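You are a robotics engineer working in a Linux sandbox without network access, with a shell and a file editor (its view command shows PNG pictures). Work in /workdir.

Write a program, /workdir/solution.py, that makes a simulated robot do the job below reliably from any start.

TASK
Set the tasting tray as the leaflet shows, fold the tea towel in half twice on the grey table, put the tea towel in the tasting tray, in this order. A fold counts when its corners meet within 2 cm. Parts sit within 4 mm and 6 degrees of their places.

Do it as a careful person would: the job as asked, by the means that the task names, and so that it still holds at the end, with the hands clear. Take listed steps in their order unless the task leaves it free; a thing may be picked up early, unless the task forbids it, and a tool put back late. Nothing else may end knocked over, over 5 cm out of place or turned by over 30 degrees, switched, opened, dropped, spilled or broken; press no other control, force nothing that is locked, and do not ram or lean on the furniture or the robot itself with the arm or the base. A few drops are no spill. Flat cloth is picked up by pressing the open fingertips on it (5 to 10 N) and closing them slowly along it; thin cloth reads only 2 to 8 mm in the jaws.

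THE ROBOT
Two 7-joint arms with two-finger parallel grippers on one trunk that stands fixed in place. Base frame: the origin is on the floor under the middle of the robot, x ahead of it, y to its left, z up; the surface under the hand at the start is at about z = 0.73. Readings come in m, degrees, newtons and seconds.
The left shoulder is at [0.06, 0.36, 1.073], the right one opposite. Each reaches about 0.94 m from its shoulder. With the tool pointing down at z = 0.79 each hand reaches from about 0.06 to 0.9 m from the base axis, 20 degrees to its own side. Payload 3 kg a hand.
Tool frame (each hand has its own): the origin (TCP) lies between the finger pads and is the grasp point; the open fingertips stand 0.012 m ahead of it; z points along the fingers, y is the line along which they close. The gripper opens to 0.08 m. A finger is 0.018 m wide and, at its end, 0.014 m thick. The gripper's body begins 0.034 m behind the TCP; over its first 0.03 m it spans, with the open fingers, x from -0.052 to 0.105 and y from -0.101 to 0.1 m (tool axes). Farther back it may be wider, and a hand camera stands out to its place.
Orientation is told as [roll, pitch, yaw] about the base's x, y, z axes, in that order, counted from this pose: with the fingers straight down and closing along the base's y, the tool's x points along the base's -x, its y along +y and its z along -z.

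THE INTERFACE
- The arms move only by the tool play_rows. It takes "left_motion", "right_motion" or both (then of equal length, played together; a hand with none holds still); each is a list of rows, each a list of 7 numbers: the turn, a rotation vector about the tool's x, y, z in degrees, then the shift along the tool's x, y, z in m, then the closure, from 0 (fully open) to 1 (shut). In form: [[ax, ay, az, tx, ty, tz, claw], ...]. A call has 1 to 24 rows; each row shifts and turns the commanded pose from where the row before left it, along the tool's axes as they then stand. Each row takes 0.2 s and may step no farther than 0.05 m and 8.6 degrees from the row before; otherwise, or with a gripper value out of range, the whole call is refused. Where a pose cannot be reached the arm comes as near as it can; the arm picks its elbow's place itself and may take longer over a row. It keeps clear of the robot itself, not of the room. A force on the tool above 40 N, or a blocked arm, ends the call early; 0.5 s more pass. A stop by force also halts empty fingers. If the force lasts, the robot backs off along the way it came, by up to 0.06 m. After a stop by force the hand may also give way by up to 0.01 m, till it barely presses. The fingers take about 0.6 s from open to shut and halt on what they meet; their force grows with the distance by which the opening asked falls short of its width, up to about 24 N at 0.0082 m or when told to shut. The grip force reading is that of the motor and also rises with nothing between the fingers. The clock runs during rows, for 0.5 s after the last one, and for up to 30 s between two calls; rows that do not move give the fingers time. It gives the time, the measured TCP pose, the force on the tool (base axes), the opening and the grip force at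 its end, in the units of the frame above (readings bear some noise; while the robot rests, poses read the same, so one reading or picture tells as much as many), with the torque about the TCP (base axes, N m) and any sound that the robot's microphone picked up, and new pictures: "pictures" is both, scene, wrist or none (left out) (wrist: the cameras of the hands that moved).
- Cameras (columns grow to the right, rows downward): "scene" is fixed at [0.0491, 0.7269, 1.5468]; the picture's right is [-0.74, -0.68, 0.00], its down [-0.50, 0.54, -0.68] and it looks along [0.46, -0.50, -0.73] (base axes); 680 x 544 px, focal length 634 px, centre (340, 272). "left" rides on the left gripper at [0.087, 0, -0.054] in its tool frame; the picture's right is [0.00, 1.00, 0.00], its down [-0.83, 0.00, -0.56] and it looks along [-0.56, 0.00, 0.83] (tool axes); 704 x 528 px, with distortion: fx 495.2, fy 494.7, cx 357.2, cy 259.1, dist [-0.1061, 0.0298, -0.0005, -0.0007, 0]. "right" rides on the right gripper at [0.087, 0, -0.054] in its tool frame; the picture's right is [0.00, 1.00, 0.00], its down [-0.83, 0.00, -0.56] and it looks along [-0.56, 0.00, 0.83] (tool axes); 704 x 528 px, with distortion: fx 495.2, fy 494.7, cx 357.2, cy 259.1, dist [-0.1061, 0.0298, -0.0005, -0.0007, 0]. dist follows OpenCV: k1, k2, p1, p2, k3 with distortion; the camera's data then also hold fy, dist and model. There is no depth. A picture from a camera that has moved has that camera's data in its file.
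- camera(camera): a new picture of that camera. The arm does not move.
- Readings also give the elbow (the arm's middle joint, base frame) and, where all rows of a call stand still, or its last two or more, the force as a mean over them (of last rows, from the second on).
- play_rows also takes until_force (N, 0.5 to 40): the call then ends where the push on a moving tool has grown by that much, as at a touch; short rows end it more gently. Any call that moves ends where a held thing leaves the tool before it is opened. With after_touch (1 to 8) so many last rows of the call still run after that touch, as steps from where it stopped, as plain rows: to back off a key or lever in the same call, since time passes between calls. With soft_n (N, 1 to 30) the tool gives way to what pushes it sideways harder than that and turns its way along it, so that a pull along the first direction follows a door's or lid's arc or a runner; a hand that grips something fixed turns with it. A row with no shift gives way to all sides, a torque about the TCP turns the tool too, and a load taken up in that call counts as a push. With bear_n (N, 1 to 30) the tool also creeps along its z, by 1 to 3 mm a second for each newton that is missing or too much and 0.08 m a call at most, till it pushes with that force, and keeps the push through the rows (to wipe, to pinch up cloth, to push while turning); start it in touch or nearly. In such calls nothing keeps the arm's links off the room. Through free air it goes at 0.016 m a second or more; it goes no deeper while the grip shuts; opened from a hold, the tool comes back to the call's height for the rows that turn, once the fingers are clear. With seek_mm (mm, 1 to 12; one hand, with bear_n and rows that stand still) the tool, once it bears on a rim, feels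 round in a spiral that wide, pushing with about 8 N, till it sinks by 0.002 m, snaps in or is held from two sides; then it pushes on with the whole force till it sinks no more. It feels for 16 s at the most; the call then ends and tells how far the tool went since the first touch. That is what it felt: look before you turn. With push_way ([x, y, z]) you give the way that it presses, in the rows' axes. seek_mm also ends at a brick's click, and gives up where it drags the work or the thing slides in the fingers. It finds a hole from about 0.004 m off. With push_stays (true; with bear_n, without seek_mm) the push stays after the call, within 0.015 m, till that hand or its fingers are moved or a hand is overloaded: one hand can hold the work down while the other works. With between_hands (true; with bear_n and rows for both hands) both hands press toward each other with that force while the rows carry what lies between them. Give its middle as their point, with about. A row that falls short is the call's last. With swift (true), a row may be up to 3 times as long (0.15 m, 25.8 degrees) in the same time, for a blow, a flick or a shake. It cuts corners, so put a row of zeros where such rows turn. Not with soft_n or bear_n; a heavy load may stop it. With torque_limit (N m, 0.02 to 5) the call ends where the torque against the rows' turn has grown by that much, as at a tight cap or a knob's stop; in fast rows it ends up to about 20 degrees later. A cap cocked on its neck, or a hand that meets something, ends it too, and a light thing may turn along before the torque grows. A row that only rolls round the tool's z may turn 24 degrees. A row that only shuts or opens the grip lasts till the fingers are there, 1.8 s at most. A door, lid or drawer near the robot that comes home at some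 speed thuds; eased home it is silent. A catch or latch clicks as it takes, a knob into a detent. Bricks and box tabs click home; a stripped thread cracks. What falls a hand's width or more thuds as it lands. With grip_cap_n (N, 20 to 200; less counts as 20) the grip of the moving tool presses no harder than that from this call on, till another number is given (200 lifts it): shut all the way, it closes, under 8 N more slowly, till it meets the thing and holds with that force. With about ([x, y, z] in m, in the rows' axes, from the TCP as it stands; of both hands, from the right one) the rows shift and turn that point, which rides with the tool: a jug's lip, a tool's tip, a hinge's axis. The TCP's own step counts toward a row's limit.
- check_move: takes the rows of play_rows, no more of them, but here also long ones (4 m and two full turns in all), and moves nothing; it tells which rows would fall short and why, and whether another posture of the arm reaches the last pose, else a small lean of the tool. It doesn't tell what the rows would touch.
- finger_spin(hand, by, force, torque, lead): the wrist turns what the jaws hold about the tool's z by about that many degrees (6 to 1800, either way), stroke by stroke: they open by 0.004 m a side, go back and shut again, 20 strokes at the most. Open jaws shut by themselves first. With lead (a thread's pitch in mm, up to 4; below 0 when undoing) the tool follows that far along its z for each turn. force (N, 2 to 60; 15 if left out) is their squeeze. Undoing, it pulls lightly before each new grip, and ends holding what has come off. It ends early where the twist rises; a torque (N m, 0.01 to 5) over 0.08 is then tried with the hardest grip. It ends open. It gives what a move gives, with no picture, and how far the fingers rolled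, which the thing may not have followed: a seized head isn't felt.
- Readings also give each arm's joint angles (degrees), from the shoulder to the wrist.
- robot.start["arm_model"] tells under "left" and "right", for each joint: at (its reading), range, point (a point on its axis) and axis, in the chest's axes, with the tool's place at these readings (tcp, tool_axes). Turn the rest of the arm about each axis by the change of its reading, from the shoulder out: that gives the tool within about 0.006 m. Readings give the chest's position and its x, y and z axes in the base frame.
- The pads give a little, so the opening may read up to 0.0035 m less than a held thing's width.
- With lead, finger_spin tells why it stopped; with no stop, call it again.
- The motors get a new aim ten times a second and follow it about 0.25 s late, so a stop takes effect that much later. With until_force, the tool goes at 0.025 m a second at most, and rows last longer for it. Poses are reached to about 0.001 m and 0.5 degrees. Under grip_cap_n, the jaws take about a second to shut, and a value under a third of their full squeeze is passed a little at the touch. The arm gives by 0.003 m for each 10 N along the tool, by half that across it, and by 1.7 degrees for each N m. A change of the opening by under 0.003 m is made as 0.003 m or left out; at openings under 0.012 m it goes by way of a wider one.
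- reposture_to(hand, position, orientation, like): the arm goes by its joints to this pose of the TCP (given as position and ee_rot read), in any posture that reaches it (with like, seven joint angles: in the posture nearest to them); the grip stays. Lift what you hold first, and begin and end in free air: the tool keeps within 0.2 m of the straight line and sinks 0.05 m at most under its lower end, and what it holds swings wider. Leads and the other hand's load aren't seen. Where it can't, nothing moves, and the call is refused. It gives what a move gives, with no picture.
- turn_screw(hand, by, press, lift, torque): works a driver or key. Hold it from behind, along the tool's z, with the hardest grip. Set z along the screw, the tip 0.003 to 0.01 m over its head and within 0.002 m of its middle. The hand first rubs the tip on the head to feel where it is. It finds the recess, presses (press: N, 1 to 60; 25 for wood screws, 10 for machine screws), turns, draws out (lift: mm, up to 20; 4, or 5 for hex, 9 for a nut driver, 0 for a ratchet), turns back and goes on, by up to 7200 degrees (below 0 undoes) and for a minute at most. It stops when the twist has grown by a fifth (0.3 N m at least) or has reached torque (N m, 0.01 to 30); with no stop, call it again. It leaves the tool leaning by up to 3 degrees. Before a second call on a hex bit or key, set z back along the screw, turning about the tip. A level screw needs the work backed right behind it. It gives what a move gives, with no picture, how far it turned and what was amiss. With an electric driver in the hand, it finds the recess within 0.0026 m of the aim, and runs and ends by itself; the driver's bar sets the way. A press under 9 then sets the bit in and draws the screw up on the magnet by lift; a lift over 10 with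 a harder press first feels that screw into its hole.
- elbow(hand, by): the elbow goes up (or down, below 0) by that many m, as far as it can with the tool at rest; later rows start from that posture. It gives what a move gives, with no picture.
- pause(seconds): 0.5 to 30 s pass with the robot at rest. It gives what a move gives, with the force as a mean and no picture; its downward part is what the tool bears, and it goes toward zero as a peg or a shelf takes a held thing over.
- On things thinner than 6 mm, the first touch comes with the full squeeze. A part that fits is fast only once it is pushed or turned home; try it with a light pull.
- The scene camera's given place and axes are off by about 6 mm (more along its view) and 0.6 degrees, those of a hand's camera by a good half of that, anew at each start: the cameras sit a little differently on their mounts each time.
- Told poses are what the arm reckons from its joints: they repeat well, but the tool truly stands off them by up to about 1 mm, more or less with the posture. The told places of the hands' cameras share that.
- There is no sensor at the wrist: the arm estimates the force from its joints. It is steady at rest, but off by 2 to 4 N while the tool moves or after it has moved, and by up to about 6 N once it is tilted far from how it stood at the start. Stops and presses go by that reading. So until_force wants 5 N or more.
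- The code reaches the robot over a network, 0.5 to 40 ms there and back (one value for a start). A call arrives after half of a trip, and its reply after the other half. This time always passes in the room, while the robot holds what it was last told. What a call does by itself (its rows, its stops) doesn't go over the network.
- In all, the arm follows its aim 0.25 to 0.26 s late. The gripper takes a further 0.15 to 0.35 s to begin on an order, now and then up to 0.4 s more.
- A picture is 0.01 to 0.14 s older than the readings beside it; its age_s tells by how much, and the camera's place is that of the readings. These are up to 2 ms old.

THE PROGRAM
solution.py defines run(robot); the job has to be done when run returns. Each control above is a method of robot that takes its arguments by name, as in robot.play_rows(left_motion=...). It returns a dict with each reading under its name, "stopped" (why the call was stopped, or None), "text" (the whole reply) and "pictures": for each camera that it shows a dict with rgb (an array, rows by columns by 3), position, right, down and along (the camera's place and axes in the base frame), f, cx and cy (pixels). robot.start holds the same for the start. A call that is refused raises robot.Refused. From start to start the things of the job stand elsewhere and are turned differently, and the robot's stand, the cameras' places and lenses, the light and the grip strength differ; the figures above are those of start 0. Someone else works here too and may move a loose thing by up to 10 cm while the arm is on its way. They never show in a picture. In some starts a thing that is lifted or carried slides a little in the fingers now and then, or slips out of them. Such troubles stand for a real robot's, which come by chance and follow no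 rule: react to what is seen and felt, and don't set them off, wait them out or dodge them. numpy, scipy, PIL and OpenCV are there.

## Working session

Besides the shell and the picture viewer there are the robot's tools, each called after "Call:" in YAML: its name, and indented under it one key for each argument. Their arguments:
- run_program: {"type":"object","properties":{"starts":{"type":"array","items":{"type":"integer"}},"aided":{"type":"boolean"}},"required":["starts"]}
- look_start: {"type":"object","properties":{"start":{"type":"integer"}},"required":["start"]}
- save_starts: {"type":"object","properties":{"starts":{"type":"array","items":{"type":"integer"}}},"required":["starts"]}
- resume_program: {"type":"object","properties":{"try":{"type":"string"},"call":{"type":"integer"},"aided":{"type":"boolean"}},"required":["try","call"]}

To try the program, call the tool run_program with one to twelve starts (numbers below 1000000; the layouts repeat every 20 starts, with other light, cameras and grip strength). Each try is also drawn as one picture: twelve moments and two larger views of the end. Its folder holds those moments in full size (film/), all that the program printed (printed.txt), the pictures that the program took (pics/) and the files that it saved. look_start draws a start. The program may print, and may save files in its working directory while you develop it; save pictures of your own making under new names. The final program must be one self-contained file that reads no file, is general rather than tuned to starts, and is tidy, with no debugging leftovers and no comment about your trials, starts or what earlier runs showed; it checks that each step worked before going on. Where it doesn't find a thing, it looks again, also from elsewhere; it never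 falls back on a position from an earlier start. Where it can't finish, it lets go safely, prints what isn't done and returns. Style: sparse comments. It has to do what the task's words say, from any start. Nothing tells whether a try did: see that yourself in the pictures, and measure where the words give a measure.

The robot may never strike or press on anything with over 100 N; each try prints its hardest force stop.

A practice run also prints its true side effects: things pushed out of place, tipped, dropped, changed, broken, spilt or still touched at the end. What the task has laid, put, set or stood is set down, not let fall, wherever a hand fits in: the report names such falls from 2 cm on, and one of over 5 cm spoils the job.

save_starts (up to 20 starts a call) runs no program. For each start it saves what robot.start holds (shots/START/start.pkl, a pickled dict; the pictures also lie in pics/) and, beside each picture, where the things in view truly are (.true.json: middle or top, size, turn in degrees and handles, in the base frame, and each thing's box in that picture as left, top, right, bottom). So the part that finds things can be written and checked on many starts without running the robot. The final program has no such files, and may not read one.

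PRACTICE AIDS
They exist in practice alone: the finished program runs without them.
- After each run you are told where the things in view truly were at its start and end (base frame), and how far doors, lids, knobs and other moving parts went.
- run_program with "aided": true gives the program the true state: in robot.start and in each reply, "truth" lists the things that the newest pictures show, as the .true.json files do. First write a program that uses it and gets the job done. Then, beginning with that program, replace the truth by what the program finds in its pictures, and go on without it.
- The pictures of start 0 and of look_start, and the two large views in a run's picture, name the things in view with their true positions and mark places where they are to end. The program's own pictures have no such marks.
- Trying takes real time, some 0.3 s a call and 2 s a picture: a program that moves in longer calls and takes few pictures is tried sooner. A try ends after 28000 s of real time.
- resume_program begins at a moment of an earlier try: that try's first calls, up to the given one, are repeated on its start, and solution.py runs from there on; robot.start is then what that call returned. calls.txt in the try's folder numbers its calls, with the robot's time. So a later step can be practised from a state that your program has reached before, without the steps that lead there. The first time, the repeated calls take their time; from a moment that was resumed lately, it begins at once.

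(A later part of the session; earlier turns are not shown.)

```bash
cd /workdir; sed -n '/^def straight_edge/,/^def /p;/^def slopes/,/^def /p' src/*.py; sed -n '1,92p' src/10_view.py | sed -n '/^class View/,$p'; cat dev/t6.py | head -40
```

```text
def slopes(image):
    return cv2.Sobel(image, -1, 0, 1, scale=0.125), cv2.Sobel(image, -1, 1, 0, scale=0.125)


def edge_field(log, valid, spread):
def straight_edge(evidence, grid, least):
    """The best line running about along y: (x at y = 0, slope), or None."""
    rows, columns = np.nonzero(evidence > 0.1)
    xy, weight = grid.xy(np.c_[rows, columns]), evidence[rows, columns] * grid.cell
    best = (least, None)
    for slope in np.tan(np.radians(np.arange(-30, 30.1, 0.4))):
        bins = np.round((xy[:, 0] - slope * xy[:, 1] + 1) / grid.cell).astype(int)
        votes = np.convolve(np.bincount(bins, weight, 3), np.ones(3), "same")
        if votes.max() > best[0]:
            best = (votes.max(), (votes.argmax() * grid.cell - 1, slope))
    return best[1]


def spot_borders(view, grid):
class View:
    """A hand camera's picture. `lens` is the camera's told frame on the tool; `mount` corrects it (shift, turn)."""

    def __init__(self, picture, lens, width, mount):
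        told = camera_frame(picture)
        self.hand = told @ np.linalg.inv(lens)
        self.told_place, self.told_axes, self.mount = told[:3, 3], told[:3, :3], mount
        self.rgb = picture["rgb"].astype(np.float32)
        self.focal = np.array([picture["f"], picture.get("fy", picture["f"])])
        self.centre = np.array([picture["cx"], picture["cy"]])
        self.warp = np.array(picture.get("dist", np.zeros(5)), float)
        self.log = np.log(cv2.GaussianBlur(self.rgb, (0, 0), 0.8) + 8)
        self.free = np.zeros(self.rgb.shape[:2], np.float32)
        self.free[2:-2, 2:-2] = 1
        for side in (-1, 1):
            pad = block((-0.012, 0.012), (width / 2 - 0.003, width / 2 + 0.018), (-0.008, 0.015), 1)
            root = block((-0.014, 0.014), (width / 2 + 0.004, width / 2 + 0.03), (-0.02, -0.012), 1)
            corners = self.project(carried(self.hand, np.r_[pad, root] * [1, side, 1]), True)
            cv2.fillConvexPoly(self.free, cv2.convexHull(corners.astype(np.int32)), 0)

    def pose(self, mount=None):
        mount = self.mount if mount is None else mount
        return (self.told_place + self.told_axes @ mount[:3],
                self.told_axes @ Rotation.from_rotvec(mount[3:]).as_matrix())

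    @property
    def place(self):
        return self.pose()[0]

    def project(self, points, far_off=False):
        place, axes = self.pose()
        q = (points - place) @ axes
        depth = np.maximum(q[..., 2], 1e-4)
        x, y = q[..., 0] / depth, q[..., 1] / depth
        r2 = x * x + y * y
        k1, k2, p1, p2, k3 = self.warp
        gain = 1 + r2 * (k1 + r2 * (k2 + r2 * k3))
        uv = np.stack([x * gain + 2 * p1 * x * y + p2 * (r2 + 2 * x * x),
                       y * gain + p1 * (r2 + 2 * y * y) + 2 * p2 * x * y], -1) * self.focal + self.centre
        return np.clip(uv, -2e3, 3e3) if far_off else np.where(r2[..., None] < 2, uv, -50.0)

    def sees(self, points):
        return sample(self.free, self.project(points)) > 0.99

    def rays(self, uv):
        matrix = np.array([[self.focal[0], 0, self.centre[0]], [0, self.focal[1], self.centre[1]], [0, 0, 1]])
        flat = cv2.undistortPoints(np.asarray(uv, float).reshape(-1, 1, 2), matrix, self.warp).reshape(-1, 2)
        return np.c_[flat, np.ones(len(flat))] @ self.pose()[1].T

    def chart(self, grid, height=0.0):
        """The picture laid on a level plane, and where it is valid."""
        points = grid.points(height)
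        uv = self.project(points)
        fineness = grid.cell * self.focal[0] / np.linalg.norm(points.mean((0, 1)) - self.place)
        return sample(cv2.GaussianBlur(self.rgb, (0, 0), max(0.5, 0.4 * fineness)), uv), sample(self.free, uv) > 0.99


class Grid:
    """A level raster; rows run along x and columns along y."""

    def __init__(self, low, high, cell):
        self.low, self.cell = np.array(low[:2], float), cell
        self.shape = tuple(int(n) + 1 for n in (np.array(high[:2]) - self.low) / cell)

    @classmethod
    def around(cls, middle, reach, cell):
        return cls(np.array(middle[:2]) - reach, np.array(middle[:2]) + reach, cell)

    def points(self, height=0.0):
        xy = self.xy(np.moveaxis(np.indices(self.shape), 0, -1))
        return np.dstack([xy, np.full(self.shape, TABLE + height)])

    def xy(self, index):
        return self.low + np.asarray(index) * self.cell

    def index(self, xy):
        return (np.asarray(xy)[..., :2] - self.low) / self.cell
import sys; sys.path.insert(0,'/workdir/dev')
import lib; lib.note=lambda *a: print(*a) if VERB else None
from load import *
import pickle
VERB=False
exec(open('/workdir/dev/states.py').readline())
def tray_of(run):
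    f=f'/workdir/runs/{run}/state.pkl'
    if os.path.exists(f): s=pickle.load(open(f,'rb')); return Tray(np.array(s[0]),s[1])
    k=run.split('_')[1]
    for n,s in STATES.items():
        if n.split('_')[1]==k: return Tray(np.array(s[0]),s[1])
    return Tray(np.array([.3,-.6]),0)
def draw(run,v,half=None,quad=False,height=.003,scale=1):
    c=v.place+v.pose()[1][:,2]*(v.place[2]-TABLE)/-v.pose()[1][2,2]
    g=Grid.around(c,.42,.001); cl=Cloth(v,g,tray_of(run),height)
    rgb,ok=v.chart(g,height); im=np.ascontiguousarray((rgb*ok[...,None]).astype(np.uint8)[...,::-1])
    im=cv2.resize(im,None,fx=scale,fy=scale)
    px=lambda p: tuple(int(round((x+.5)*scale-.5)) for x in g.index(p)[::-1])
    for p in cl.outline[::3]: cv2.circle(im,px(p),0,(255,0,255),-1)
    for t in cl.tips(): cv2.line(im,px(t.point),px(t.point+.02*t.inward),(0,255,255),1); cv2.putText(im,str(int(t.angle)),px(t.point-.012*t.inward),0,.4,(0,255,255))
    e=cl.long_edge()
    if e: cv2.line(im,px(e[0].point),px(e[1].point),(255,255,0),1)
    if quad:
        q=cl.corners()
        for p in q: cv2.circle(im,px(p),4,(0,0,255),1)
    m=np.array(px(cl.middle)); h=(np.array(half or (.19,.26))*1000*scale).astype(int)
    im=np.pad(im,((600,600),(600,600),(0,0)))[m[1]+600-h[0]:m[1]+600+h[0],m[0]+600-h[1]:m[0]+600+h[1]]
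    return cl,np.ascontiguousarray(im)
if __name__=='__main__':
    out=[];names=[]; VERB=True
    for a in sys.argv[1:]:
        run,ks=a.split('@'); S,log=load(run)
        for k in ks.split(','):
            k=[c for c in S if S[c].hand=='left'][0] if k=='L' else int(k)
            cl,im=draw(run,S[k].view(),quad=True); out.append(im); names.append(f'{run}@{k}')
            q=cl.corners(); print(names[-1],'area %.4f'%cl.area,cl.whole,np.array([dist(q[i],q[i-1]) for i in range(4)])*1e3,'rag %.1f'%(cl.raggedness(q)*1e3))
    mont(out,'/workdir/view/a.png',3,1,names)
```

```bash
cd /workdir; wc -l src/*.py dev/*.py
```

```text
    75 src/00_head.py
   147 src/10_view.py
   261 src/20_parts.py
   288 src/30_arms.py
   360 src/40_tray.py
   141 src/50_cloth.py
   515 src/60_towel.py
    53 dev/core.py
     7 dev/crop.py
    13 dev/cz.py
     9 dev/dat.py
    54 dev/dbg.py
    17 dev/e1.py
    24 dev/e2.py
    26 dev/e3.py
    38 dev/e4.py
    42 dev/e5.py
    10 dev/e6.py
     6 dev/ed.py
    29 dev/k1.py
    29 dev/k2.py
  1787 dev/lib.py
    35 dev/load.py
     1 dev/m.py
    28 dev/mkstates.py
    14 dev/mont.py
    16 dev/ph1.py
    14 dev/pics.py
    15 dev/r1.py
    22 dev/r2.py
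    19 dev/states.py
    17 dev/t1.py
    22 dev/t2.py
    22 dev/t3.py
    27 dev/t4.py
    19 dev/t5.py
    38 dev/t6.py
     9 dev/tl.py
    15 dev/top.py
    35 dev/vis0.py
    13 dev/x1.py
     7 dev/x2.py
    26 dev/xa.py
    54 dev/xc.py
    46 dev/xf.py
    60 dev/xg.py
    29 dev/xj.py
    43 dev/xm.py
    31 dev/xn.py
    18 dev/xo.py
    11 dev/xp.py
    22 dev/xq.py
    27 dev/xr.py
    15 dev/xs.py
    18 dev/xt.py
    15 dev/xu.py
    15 dev/xv.py
    28 dev/xw.py
    21 dev/zoom.py
  4798 total
```

```bash
cd /workdir; cat src/60_towel.py
```

```text
# ---------------------------------------------------------------- folding the towel

# Axes to lean the hand about: any, the one that keeps both fingertips equally high, and the pinched ridge.
ANY, LEVEL, RIDGE = tuple(range(0, 360, 30)), (90, 270), (0, 180)
FACING = {"left": -90.0, "right": 90.0}
OUTWARD = {"left": np.array([0.0, 1.0]), "right": np.array([0.0, -1.0])}


@dataclass
class Grip:
    xy: np.ndarray
    yaw: float
    opening: float = 0.05
    still: tuple = (0.0, 0.0)
    dip: float = 0.0   # degrees by which the moving finger stands lower
    pitch: float = 0.0


def sides(corners):
    """Lengths of the left, far, right and near side."""
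    return np.linalg.norm(np.roll(corners, -1, 0) - corners, axis=1)


def diagonals(corners):
    return np.linalg.norm(corners[:2] - corners[2:], axis=1)


def bisector(corners, k):
    return unit(unit(corners[k - 1] - corners[k]) + unit(corners[k - 3] - corners[k]))


def crease(corners):
    """(middle, heading, length) of the line that best folds the left corners onto the right ones, and each half's length."""
    middle, spans = corners.mean(0), corners[:2] - corners[:1:-1]
    offset = (corners[1] + corners[2] - corners[0] - corners[3]) / 2
    guess = heading(offset)
    turn = min(np.arange(guess - 10, guess + 10, 0.1), key=lambda t: (offset @ way(t + 90)) ** 2 + np.mean((spans @ way(t)) ** 2))
    return middle, turn, np.linalg.norm(offset), np.linalg.norm(spans, axis=1).mean() / 2


def splay(middle, gap):
    """The pitch of each hand that keeps the wrists apart, and the right one clear of the left forearm."""
    apart = ramp(gap, 0.27, 0.17)
    return {"left": -19 * apart, "right": -19 * max(apart, ramp(middle[0], 0.42, 0.52))}


def pair(middle, gap, pitches, stages):
    """Both hands on one ridge, cameras outward, at each (height, way from the right hand to the left)."""
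    paths = {hand: [] for hand in HANDS}
    for height, turn in stages:
        for hand, yaw in (("left", turn - 180), ("right", turn)):
            paths[hand].append((at(np.asarray(middle) - gap / 2 * way(yaw), height), tool(yaw, pitches[hand])))
    return paths


def abreast(y, gap, places):
    """Points for both hands, side by side, at each (x, height)."""
    return {hand: [at(np.array([x, y]) + gap / 2 * OUTWARD[hand], z) for x, z in places] for hand in HANDS}


class TowelFolder:
    def __init__(self, bench):
        self.bench, self.arms = bench, bench.arms
        self.folds = 0
        self.tips_tried = 0
        self.spreads = 0
        self.pulls = 0
        self.lined_up = False
        self.place = bench.tray.spot(0.13, 0.5)

    # The free part of the table: from its near edge to the leaflet, and leftwards from the tray.
    @property
    def near(self):
        edge = self.bench.near_edge
        return edge[0] + edge[1] * (self.right + 0.3) if edge else self.bench.tray.row[0] - 0.093

    @property
    def far(self):
        feet = [self.bench.leaflet_x(self.right + y) for y in (0.05, 0.45)] if self.bench.leaflet else []
        return min(feet + [self.near + 0.42])

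    @property
    def right(self):
        return max(self.bench.tray.spot(ahead, 0.105)[1] for ahead in (-0.04, 0.32))

    @property
    def lane(self):
        return float(np.clip(0.52, self.near + 0.17, self.far - 0.17))

    @property
    def flat_place(self):
        return np.array([self.near + np.clip(0.63 - self.near, 0.16, 0.17), self.centre_line(0.27)])

    def centre_line(self, room):
        """Where both arms work easily on something that needs this much room from the tray."""
        return max(self.right + room, np.interp(self.near, (0.25, 0.47), (-0.02, 0.08)))

    def posture(self, hand, point, yaw, bearings=ANY, pitch=0.0):
        """(cost, axes) with the least lean that the arm needs here, about one of these axes."""
        body = hand_points(0.05)
        body = body[body[:, 2] < -0.03]
        best = (np.inf, None)
        for lean in range(0, 41 if bearings == LEVEL else 76, 5):
            if lean / 40 > best[0]:
                break
            for bearing in bearings if lean else (0,):
                axes = Rotation.from_rotvec(np.radians(lean) * np.r_[way(yaw + bearing), 0]).as_matrix() @ tool(yaw, pitch)
                effort = strain(hand, point, axes)
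                cost = lean / (15 if bearings == LEVEL else 40) + effort ** 2 + 10 * max(0.0, effort - 0.7)
                if cost < best[0]:
                    points = body @ axes.T + point
                    over = points[points[:, 0] > self.near - 0.01, 2].min(initial=2) - TABLE
                    cost += 10 * ramp(min(self.bench.room(points), over), 0.01, -0.01)
                    best = min(best, (cost, axes), key=lambda b: b[0])
        return best

    def yaw(self, hand):
        return heading(self.arms.axes(hand)[:, 1]) - 90

    def holding(self, hand):
        return self.arms.opening[hand] == 0 and 0.0008 < self.arms.width(hand) < 0.025

    def lead(self, paths, yaws, step=0.03, bearings=ANY, pitch=0.0):
        """Carry the towel along straight legs."""
        poses = {hand: [] for hand in paths}
        last = {hand: self.arms.point(hand) for hand in paths}
        for goals in zip(*paths.values()):
            count = int(max(np.linalg.norm(goal - last[hand]) for hand, goal in zip(paths, goals)) / 0.15) + 1
            for hand, goal in zip(paths, goals):
                points = np.linspace(last[hand], goal, count + 1)[1:]
                poses[hand] += [(p, self.posture(hand, p, yaws[hand], bearings, pitch)[1]) for p in points]
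                last[hand] = goal
        self.carry(poses, step)

    def carry(self, poses, step):
        stopped = self.arms.follow(poses, step)
        if stopped or not all(map(self.holding, poses)):
            raise Trouble(f"the towel was not carried through ({stopped})")
        if any(np.linalg.norm(self.arms.point(hand) - path[-1][0]) > 0.02 for hand, path in poses.items()):
            raise Trouble("a hand fell short with the towel")

    def press(self, hands, depth):
        """Feel down for the cloth and press on it; a stop ends the press of both hands, so both touch first."""
        arms = self.arms
        for hand in hands:
            if not arms.move(hand, at(arms.point(hand), 0.004), step=0.004, until_force=8):
                raise Trouble("the fingers did not reach the towel")
        arms.shift(hands, -depth * UP)
        note("   press", [(round((arms.point(h)[2] - TABLE) * 1e3, 1), round(arms.force(h)[2])) for h in hands])

    def work_fingers(self, openings, still):
        """Open or shut slowly while pressing; a stop by force halts the fingers, so go on after it."""
        if still is None:
            self.arms.grip_each(dict.fromkeys(openings, 0.018))
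        for _ in range(3 if still else 0):
            stroke = max(abs(self.arms.width(hand) - opening) for hand, opening in openings.items())
            if stroke < 0.012 or not self.arms.grip_each(openings, int(stroke / 0.0037), still):
                break
            note("  halted", [self.arms.width(h) for h in openings])
        self.arms.grip_each(openings)

    def bite(self, depth, still):
        """Press, shut the fingers and lift a little; still tells for each hand which finger keeps its place."""
        arms, hands = self.arms, list(still)
        self.press(hands, depth)
        self.work_fingers(dict.fromkeys(hands, 0.0), still if np.any(list(still.values())) else None)
        if all(map(self.holding, hands)):
            arms.shift(hands, 0.02 * UP, 0.005)
        note("  pinched", [arms.width(h) for h in hands])
        if not all(map(self.holding, hands)):
            self.let_go(hands)
            raise Trouble("the towel is not in the fingers")

    def hover(self, grips, pile=0.025):
        """Bring the fingers just over the cloth; pile is how high it may lie there."""
        for hand, grip in grips.items():
            self.arms.opening[hand] = grip.opening
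            axes = self.posture(hand, at(grip.xy, 0.013), grip.yaw, LEVEL, grip.pitch)[1]
            axes = Rotation.from_rotvec(np.r_[normal(grip.still), 0] * -grip.dip, degrees=True).as_matrix() @ axes
            self.bench.travel(hand, at(grip.xy, pile + 0.05), axes, step=0.048)
            self.arms.move(hand, at(grip.xy, pile + 0.015), axes, 0.02)

    def pinch(self, grips, pile=0.025, depth=0.0025):
        self.hover(grips, pile)
        self.bite(depth, {hand: grip.still for hand, grip in grips.items()})

    def tip_grip(self, hand, tip):
        """Across a narrow tip, else along one of its edges."""
        self.tips_tried += 1
        xy = tip.point + 0.02 * tip.inward
        turns = (0, 180) if tip.angle < 65 and self.tips_tried % 3 else (45, 135, -45, -135)
        yaw = min((wrap(heading(tip.inward) + turn) for turn in turns),
                  key=lambda y: self.posture(hand, at(xy, 0.013), y, LEVEL)[0] + abs(y - FACING[hand] / 2) / 200)
        note("  tip", hand, (tip.point * 1e3).round(), round(tip.angle), round(yaw))
        return {hand: Grip(xy, yaw)}

    def lift_off(self, hands):
        self.arms.follow({h: [(p, self.posture(h, p, self.yaw(h))[1])] for h in hands for p in [self.arms.point(h) + 0.07 * UP]}, 0.02)

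    def let_go(self, hands):
        self.arms.grip(hands, 0.045)
        self.lift_off(hands)

    def cloth_at(self, hand, xy, distance, yaw=0.0):
        view = self.bench.look_at(hand, at(xy + 0.11 * distance * way(yaw)), distance, yaw)
        return Cloth(view, Grid.around(xy, 0.42, 0.001), self.bench.tray)

    def look(self):
        """The whole towel, with both hands clear of it."""
        bench = self.bench
        elsewhere = [bench.tray.spot(*spot) for spot in ((0.13, 0.5), (0.18, 0.05), (0.2, 0.75), (0.0, 0.3), (0.35, 0.3))]
        for xy in [self.place] + elsewhere:
            for distance in ((0.52, 0.42, 0.34)[self.folds], 0.56, 0.62):
                hand, other = HANDS if xy[1] > self.right + 0.03 else HANDS[::-1]
                if dist(self.arms.point(other), PARK[other]) > 0.02:
                    bench.park(other)
                cloth = self.cloth_at(hand, xy, distance)
                if cloth.area < 0.004:
                    break
                self.place = xy = cloth.middle
                if cloth.whole or distance > 0.6:
                    return cloth
        raise Trouble("the towel was not found")

    def fetch(self, cloth):
        """Bring the towel over from the tray's side."""
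        self.bench.park("left")
        self.pinch({"right": Grip(cloth.deepest(), 90.0, 0.04)}, 0.06)
        above = at((self.lane, self.right + 0.3), 0.45)
        self.lead({"right": [at(self.arms.point("right"), 0.45), above, at(above, 0.07)]}, FACING)
        self.let_go(["right"])
        self.place = above[:2]

    def trail(self, height):
        """Let the towel hang from the left hand and draw it over the table's edge; the tip of its tail is then a corner."""
        start = np.array([self.near, max(self.right + 0.14, -0.12)])
        held = self.arms.point("left")
        self.lead({"left": [at(held, 0.25), at((held[:2] + start) / 2, 0.48), at(start - [0.05, 0], 0.48), at(start - [0.05, 0], height - 0.06)]}, FACING, 0.04)
        self.arms.wait(0.5)
        rec(self, "hang")
        path = ((0.1, 0.02, height - 0.03), (0.32, 0.08, height), (0.31, 0.25, 0.75 * height), (0.29, 0.44, 0.06))
        self.lead({"left": [at(start + [x, y], z) for x, y, z in path]}, FACING, 0.03)
        self.place = start + [0.2, 0.26]
        return self.arms.point("left")

    def open_out(self, cloth):
        """Get hold of two opposite corners and lay the towel down as two triangles."""
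        arms = self.arms
        if self.posture("left", at(cloth.deepest(), 0.013), -90, LEVEL)[0] > 4:
            return self.fetch(cloth)
        tip = cloth.farthest(cloth.middle + [0.05, 0])
        first = cloth.deepest() if self.folds else tip.point + 0.06 * tip.inward
        self.pinch({"left": Grip(first, min(heading(tip.inward), wrap(heading(tip.inward) + 180), key=lambda y: abs(y + 45)))}, 0.04)
        self.folds = self.spreads = 0
        end = self.trail(0.27)
        for least in (0.39, 0.37, 0.3):
            self.let_go(["left"])
            tail = self.look().farthest(end)
            rec(self, "tail", tail=tail.point, length=dist(tail.point, end), angle=tail.angle)
            self.pinch(self.tip_grip("left", tail), 0.035)
            end = self.trail(0.36)
            tail = self.cloth_at("right", self.place - [0.04, 0.18], 0.46, 20).farthest(end)
            rec(self, "tail", tail=tail.point, length=dist(tail.point, end), angle=tail.angle)
            if dist(tail.point, end) > least:
                break
            self.bench.park("right")
        else:
            raise Trouble("the towel does not hang out")
        self.pinch(self.tip_grip("right", tail), 0.035)
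        gap = dist(*map(arms.point, HANDS))
        y, end = self.centre_line(0.37), np.clip(0.36, self.near + 0.05, self.far - 0.29)
        self.lead({hand: [arms.point(hand) + 0.08 * UP] for hand in HANDS}, {hand: self.yaw(hand) for hand in HANDS})
        self.lead(abreast(y - 0.03, gap, [(self.lane, 0.35)]), FACING)
        gap = self.tauten(0.56)
        rec(self, "diagonal", gap=gap)
        gap -= 0.008 + 0.3 * max(0.0, gap - LONG)
        self.lead(abreast(y, gap, [(self.far - 0.03, 0.32)] + self.downhill(end, 0.025)), FACING)
        self.let_go(HANDS)
        self.place = np.array([end + 0.12, y])

    def downhill(self, end, height):
        """From before the leaflet towards the robot, gently at first so that the tail trails."""
        return [(end + (self.far - 0.03 - end) * run, height + (0.27 - height) * drop)
                for run, drop in ((1, 1), (0.68, 0.8), (0.38, 0.54), (0.14, 0.24), (0, 0))]

    def over_edge(self, y, gap, hang, yaws, end, height, pitch=0.0):
        """Let the cloth down in front of the table and draw it over the edge, so that its tail cannot tuck under."""
        self.lead(abreast(y, gap, [(self.near - 0.035, hang + 0.05)]), yaws, 0.03, RIDGE, pitch)
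        self.arms.wait(0.5)
        reach = hang - 0.06
        places = [(-0.03, reach), (0.5 * reach, max(0.6 * reach, height + 0.03)), (reach, height + 0.018), (end, height)]
        self.lead(abreast(y, gap, [(self.near + x, z) for x, z in places]), yaws, 0.02, RIDGE, pitch)

    def edge_grip(self, cloth, tip, along, side):
        """At this end of a long edge, which runs along from it with the towel on that side."""
        ring = cloth.outline[np.abs(np.linalg.norm(cloth.outline - tip, axis=1) - 0.058) < 0.002]
        border = unit(ring[(ring @ side).argmax()] - tip) if len(ring) else side
        if border @ along < 0.45:
            return Grip(tip + 0.013 * along + 0.028 * side, heading(along), 0.036)
        return Grip(tip + 0.025 * unit(along + border), heading(along), 0.045)

    def tauten(self, longest, force=6):
        """Draw the hands apart until the towel between them is straight; returns their gap."""
        arms = self.arms
        line = arms.point("left") - arms.point("right")
        arms.shift(["left"], unit(line) * (longest - np.linalg.norm(line)), 0.005, until_force=force)
        note("  span", round(np.linalg.norm(line), 3), round(dist(*map(arms.point, HANDS)), 3), [arms.width(h) for h in HANDS])
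        return dist(*map(arms.point, HANDS))

    def spread(self, cloth, ends, side):
        """Hang the towel from its far long edge and lay it flat, the same face up."""
        arms = self.arms
        self.spreads, self.pulls = self.spreads + 1, 0
        right, left = sorted(ends, key=lambda p: p[1])
        along = unit(left - right)
        grips = {"left": self.edge_grip(cloth, left, -along, side), "right": self.edge_grip(cloth, right, along, side)}
        self.pinch(grips)
        rec(self, "edge", grips={h: [g.xy, g.yaw, g.opening] for h, g in grips.items()})
        gap, y = dist(*map(arms.point, HANDS)), self.centre_line(0.27)
        self.lead({hand: [arms.point(hand) + np.r_[0.05 * side, 0.12]] for hand in HANDS}, {hand: self.yaw(hand) for hand in HANDS})
        self.lead(abreast(y, gap, [(self.lane, 0.34)]), FACING)
        gap = self.tauten(LONG - 0.02) - 0.008
        rec(self, "hung")
        end = self.flat_place[0] - self.near + 0.105
        self.over_edge(y, gap, SHORT, FACING, end, 0.045)
        # A step back on the way down turns the pinched border outward; opening under pressure then undoes the pinch.
        self.lead(abreast(y, gap, [(self.near + end - x, z) for x, z in ((0, 0.034), (0.008, 0.019), (0, 0.019))]), FACING, 0.008, LEVEL)
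        rec(self, "laid")
        self.press(HANDS, 0.002)
        self.work_fingers(dict.fromkeys(HANDS, 0.036), dict.fromkeys(HANDS, (-1.0, 0.0)))
        self.lift_off(HANDS)
        self.place = np.array([self.near + 0.18, y])

    def draw_apart(self, corners, moves):
        """Press on two corners and move each by so much; that takes out pleats, waves and shear."""
        arms = self.arms
        self.pulls += 1
        ends = dict(zip(HANDS, sorted(moves, key=(1, 0, 3, 2).index)))
        spots = {hand: corners[k] + 0.036 * bisector(corners, k) for hand, k in ends.items()}
        grips = {hand: Grip(spots[hand], FACING[hand], 0.01) for hand in sorted(HANDS, key=lambda h: spots[h][0])}
        if dist(*spots.values()) < SHORT:
            nearer = next(iter(grips))
            grips[nearer] = Grip(spots[nearer], FACING[nearer] / 2, 0.01, pitch=-15)
        self.hover(grips)
        self.press(HANDS, 0.003)
        arms.follow({h: [(arms.point(h) + np.r_[moves[k], 0], arms.axes(h))] for h, k in ends.items()}, 0.0025, bear_n=12)
        rec(self, "pulled", moves=list(moves.values()))
        note("  pulled", {k: (m * 1e3).round() for k, m in moves.items()}, [arms.force(h) for h in HANDS])
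        self.lift_off(HANDS)

    def stretch(self, corners, k):
        """Draw the side that follows this corner to its full length."""
        start, end, beyond, before = np.roll(corners, -k, 0)
        along, pull = unit(beyond - before), (SHORT, LONG)[k % 2] - dist(start, end) + 0.01
        back = np.clip((pull + (start + end - before - beyond) @ along) / 2, 0, pull)
        self.draw_apart(corners, {k: -back * along, (k + 1) % 4: (pull - back) * along})

    def square_up(self, corners):
        """Draw out the shorter diagonal, and bring the towel to its place with it."""
        lengths, middle = diagonals(corners), corners.mean(0)
        k = lengths.argmin()
        pull = unit(corners[k] - middle) * (np.ptp(lengths) / 4 + 0.004)
        shift = np.clip(self.flat_place - middle, -0.03, 0.03)
        self.draw_apart(corners, {k: shift + pull, k + 2: shift - pull})

    def slide(self, hand, xy, yaw, goals):
        """Press the open fingers on the cloth and slide it through these (xy, yaw)."""
        arms = self.arms
        arms.opening[hand] = 0.08
        self.bench.travel(hand, at(xy, 0.07), tool(yaw), step=0.048)
        arms.move(hand, at(xy, 0.035), tool(yaw), 0.02)
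        self.press([hand], 0.001)
        height = arms.point(hand)[2] - TABLE
        arms.follow({hand: [(at(p, height), tool(turned)) for p, turned in goals]}, 0.012)
        note("   slid", arms.force(hand))
        arms.shift([hand], 0.07 * UP, 0.02)

    def draw(self, y, gap, pitches, places, step=0.02):
        """Carry the fold through each (x from the table's edge, height, lean), leaning as nearly so as the arms allow."""
        poses = {hand: [] for hand in HANDS}
        for x, height, wish in places:
            points = {hand: path[0] for hand, path in abreast(y, gap, [(self.near + x, height)]).items()}

            def axes(hand, lean):
                return Rotation.from_euler("y", lean, degrees=True).as_matrix() @ tool(FACING[hand], pitches[hand])

            lean = min(range(-20, 60), key=lambda a: abs(a - wish) / 100 + ramp(max(strain(h, points[h], axes(h, a)) for h in HANDS), 0.7, 3) * 20)
            for hand in HANDS:
                poses[hand].append((points[hand], axes(hand, lean)))
        self.carry(poses, step)

    def straddle(self, goal):
        """Bring both hands in low from their own sides, to just over the crease."""
        arms = self.arms
        arms.follow({hand: [(at(arms.point(hand), 0.3), tool(FACING[hand] - 45))] for hand in HANDS}, 0.048)
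        arms.follow({hand: [(p + np.r_[0.1 * OUTWARD[hand], 0.16], axes), (p + np.r_[0.08 * OUTWARD[hand], 0.04], axes), (p + 0.02 * UP, axes)]
                     for hand, [(p, axes)] in goal.items()})
        for _ in range(2):
            if not arms.follow(goal, 0.02) and all(np.linalg.norm(arms.point(hand) - goal[hand][0][0]) < 0.002 for hand in HANDS):
                return
        raise Trouble("the hands did not reach the fold")

    def fold(self, corners):
        """Pinch a ridge between the left and the right half, let both hang, and lay them down one on the other."""
        arms = self.arms
        opening, near, far, lean = (V["fold1"], V["fold2"])[self.folds]
        middle, turn, width, half = crease(corners)
        middle, gap = middle + (near - far) / 2 * way(turn), width - near - far
        pitches = splay(middle, gap)
        arms.opening = dict.fromkeys(HANDS, opening)
        self.straddle(pair(middle, gap, pitches, [(0.034, turn)]))
        self.bite(0.004, dict.fromkeys(HANDS, (0.0, 0.0)))
        rec(self, "held")
        self.folds += 1
        gap = dist(*map(arms.point, HANDS)) + 0.001
        y = self.centre_line(0.14 + gap / 2)
        self.carry(pair(middle, gap, pitches, [(0.09, turn + 8), (half + 0.045, turn + 22)]), 0.02)
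        self.carry(pair((middle[0], (y + middle[1]) / 2), gap, pitches, [(half + 0.05, 55), (half + 0.05, 90)]), 0.03)
        rec(self, "hung")
        self.draw(y, gap, pitches, [(-0.04, half + 0.045, 0), (-0.04, half - 0.035, lean)])
        self.draw(y, gap, pitches, [(0.03, half * 0.58, lean), (half * 0.62, 0.08, lean), (half - 0.015, 0.08, lean)])
        self.draw(y, gap, pitches, [(half + 0.015, 0.06, 0.8 * lean), (half + 0.03, 0.04, 0.58 * lean)], 0.01)
        rec(self, "laid")
        self.place, self.lined_up = np.array([self.near + 0.03 + half / 2, y]), False
        arms.grip(HANDS, 0.03)
        arms.shift(HANDS, np.array([0.025, 0, 0]), 0.005)
        arms.shift(HANDS, 0.05 * UP, 0.02)

    def line_up(self, corners):
        """Slide the packet beside the tray, with its last fold towards the tray."""
        tray, middle = self.bench.tray, corners.mean(0)
        facing = heading(corners[1] + corners[2] - corners[0] - corners[3])
        self.place, self.lined_up = tray.spot(0.175, 0.22), True
        self.bench.park("left")
        self.slide("right", middle, facing + 180, [((middle + self.place) / 2 + [0, 0.02], tray.yaw + 90), (self.place, tray.yaw + 90)])

    def put_in_tray(self, corners):
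        """Take the packet by its last fold and draw it over the tray's side."""
        arms, tray = self.arms, self.bench.tray
        onward = unit(corners[2] + corners[3] - corners[0] - corners[1])
        self.bench.park("left")
        xy = 0.54 * corners[3] + 0.46 * corners[2] - 0.022 * onward
        self.pinch({"right": Grip(xy, heading(onward) + 90, 0.075, -onward, 2.2)}, depth=0.004)
        rec(self, "held")
        self.place = tray.spot(0.185, 0)
        path = ((0.16, 0.055), (0.11, 0.058), (0.06, 0.042), (0.01, 0.03), (-0.035, 0.026))
        self.lead({"right": [at(tray.spot(0.176, left), height) for left, height in path]}, {"right": tray.yaw}, 0.015)
        arms.grip(["right"], 0.025)
        arms.shift(["right"], np.r_[0.012 * way(tray.yaw - 90), 0.006], 0.006)
        arms.shift(["right"], 0.07 * UP, 0.02)

    def is_rectangle(self, cloth, corners, width, length, slack, ragged):
        turn = heading(corners[0] + corners[1] - corners[2] - corners[3]) - 90
        return (cloth.whole and abs(turn) < 20 and cloth.raggedness(corners) < ragged
                and np.abs(sides(corners) - [width, length] * 2).max() < slack)

    def step(self):
        """Look, and do what the towel's shape calls for; returns whether it lies folded in the tray."""
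        cloth = self.look()
        corners = cloth.corners()
        lack = [SHORT, LONG] * 2 - sides(corners)
        note("LOOK", self.folds, "area %.4f" % cloth.area, cloth.whole, (sides(corners) * 1e3).round(), (diagonals(corners) * 1e3).round(), "rag %.0f" % (cloth.raggedness(corners) * 1e3), spy(self, False))
        rec(self, "look", False, corners=corners, folds=self.folds, area=cloth.area, rag=cloth.raggedness(corners))
        if self.folds == 2 and self.bench.tray.gap(cloth.middle) < -0.05:
            return True
        if self.folds == 2 and self.lined_up and self.is_rectangle(cloth, corners, LONG / 2, SHORT / 2, 0.05, 0.04):
            self.put_in_tray(corners)
        elif self.folds == 2 and self.is_rectangle(cloth, corners, SHORT / 2, LONG / 2, 0.05, 0.04):
            self.line_up(corners)
        elif self.folds == 1 and self.is_rectangle(cloth, corners, LONG / 2, SHORT, 0.04, 0.04):
            self.fold(corners)
        elif self.is_rectangle(cloth, corners, SHORT, LONG, 0.07, 0.035) and lack.max() > 0.007 and self.pulls < 5:
            self.stretch(corners, lack.argmax())
        elif self.is_rectangle(cloth, corners, SHORT, LONG, 0.022, V["rag"]):
            self.folds = 0
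            if (np.ptp(diagonals(corners)) > 0.007 or dist(corners.mean(0), self.flat_place) > 0.025) and self.pulls < 8:
                self.square_up(corners)
            else:
                self.fold(corners)
        elif not self.folds and self.spreads < 3 and (edge := cloth.long_edge()):
            self.spread(cloth, *edge)
        else:
            self.open_out(cloth)
        return False

    def recover(self):
        """Lower what is held onto the table and get the hands clear."""
        arms = self.arms
        held = [hand for hand in HANDS if self.holding(hand)]
        for hand in HANDS:
            if hand not in held:
                if arms.point(hand)[2] < TABLE + 0.1:
                    self.let_go([hand])
                arms.move(hand, arms.point(hand) + np.r_[0.12 * OUTWARD[hand], 0.05])
        if held:
            middle = np.mean([arms.point(hand) for hand in held], axis=0)
            self.place = np.array([self.lane, np.clip(middle[1], self.right + 0.27, self.right + 0.45)])
            if middle[2] > TABLE + 0.1 or middle[0] < self.near + 0.1:
                places = {hand: arms.point(hand)[:2] + self.place - middle[:2] for hand in held}
                for height in (max(middle[2] - TABLE, 0.3), 0.06):
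                    arms.follow({h: [(p, self.posture(h, p, self.yaw(h))[1])] for h in held for p in [at(places[h], height)]}, 0.03)
            self.let_go(held)
        for hand in HANDS:
            arms.untangle(hand)

    def run(self):
        for _ in range(40):
            try:
                if self.step():
                    return
            except Trouble as trouble:
                note("TROUBLE", trouble)
                self.recover()
        raise Trouble("the towel could not be folded")
```

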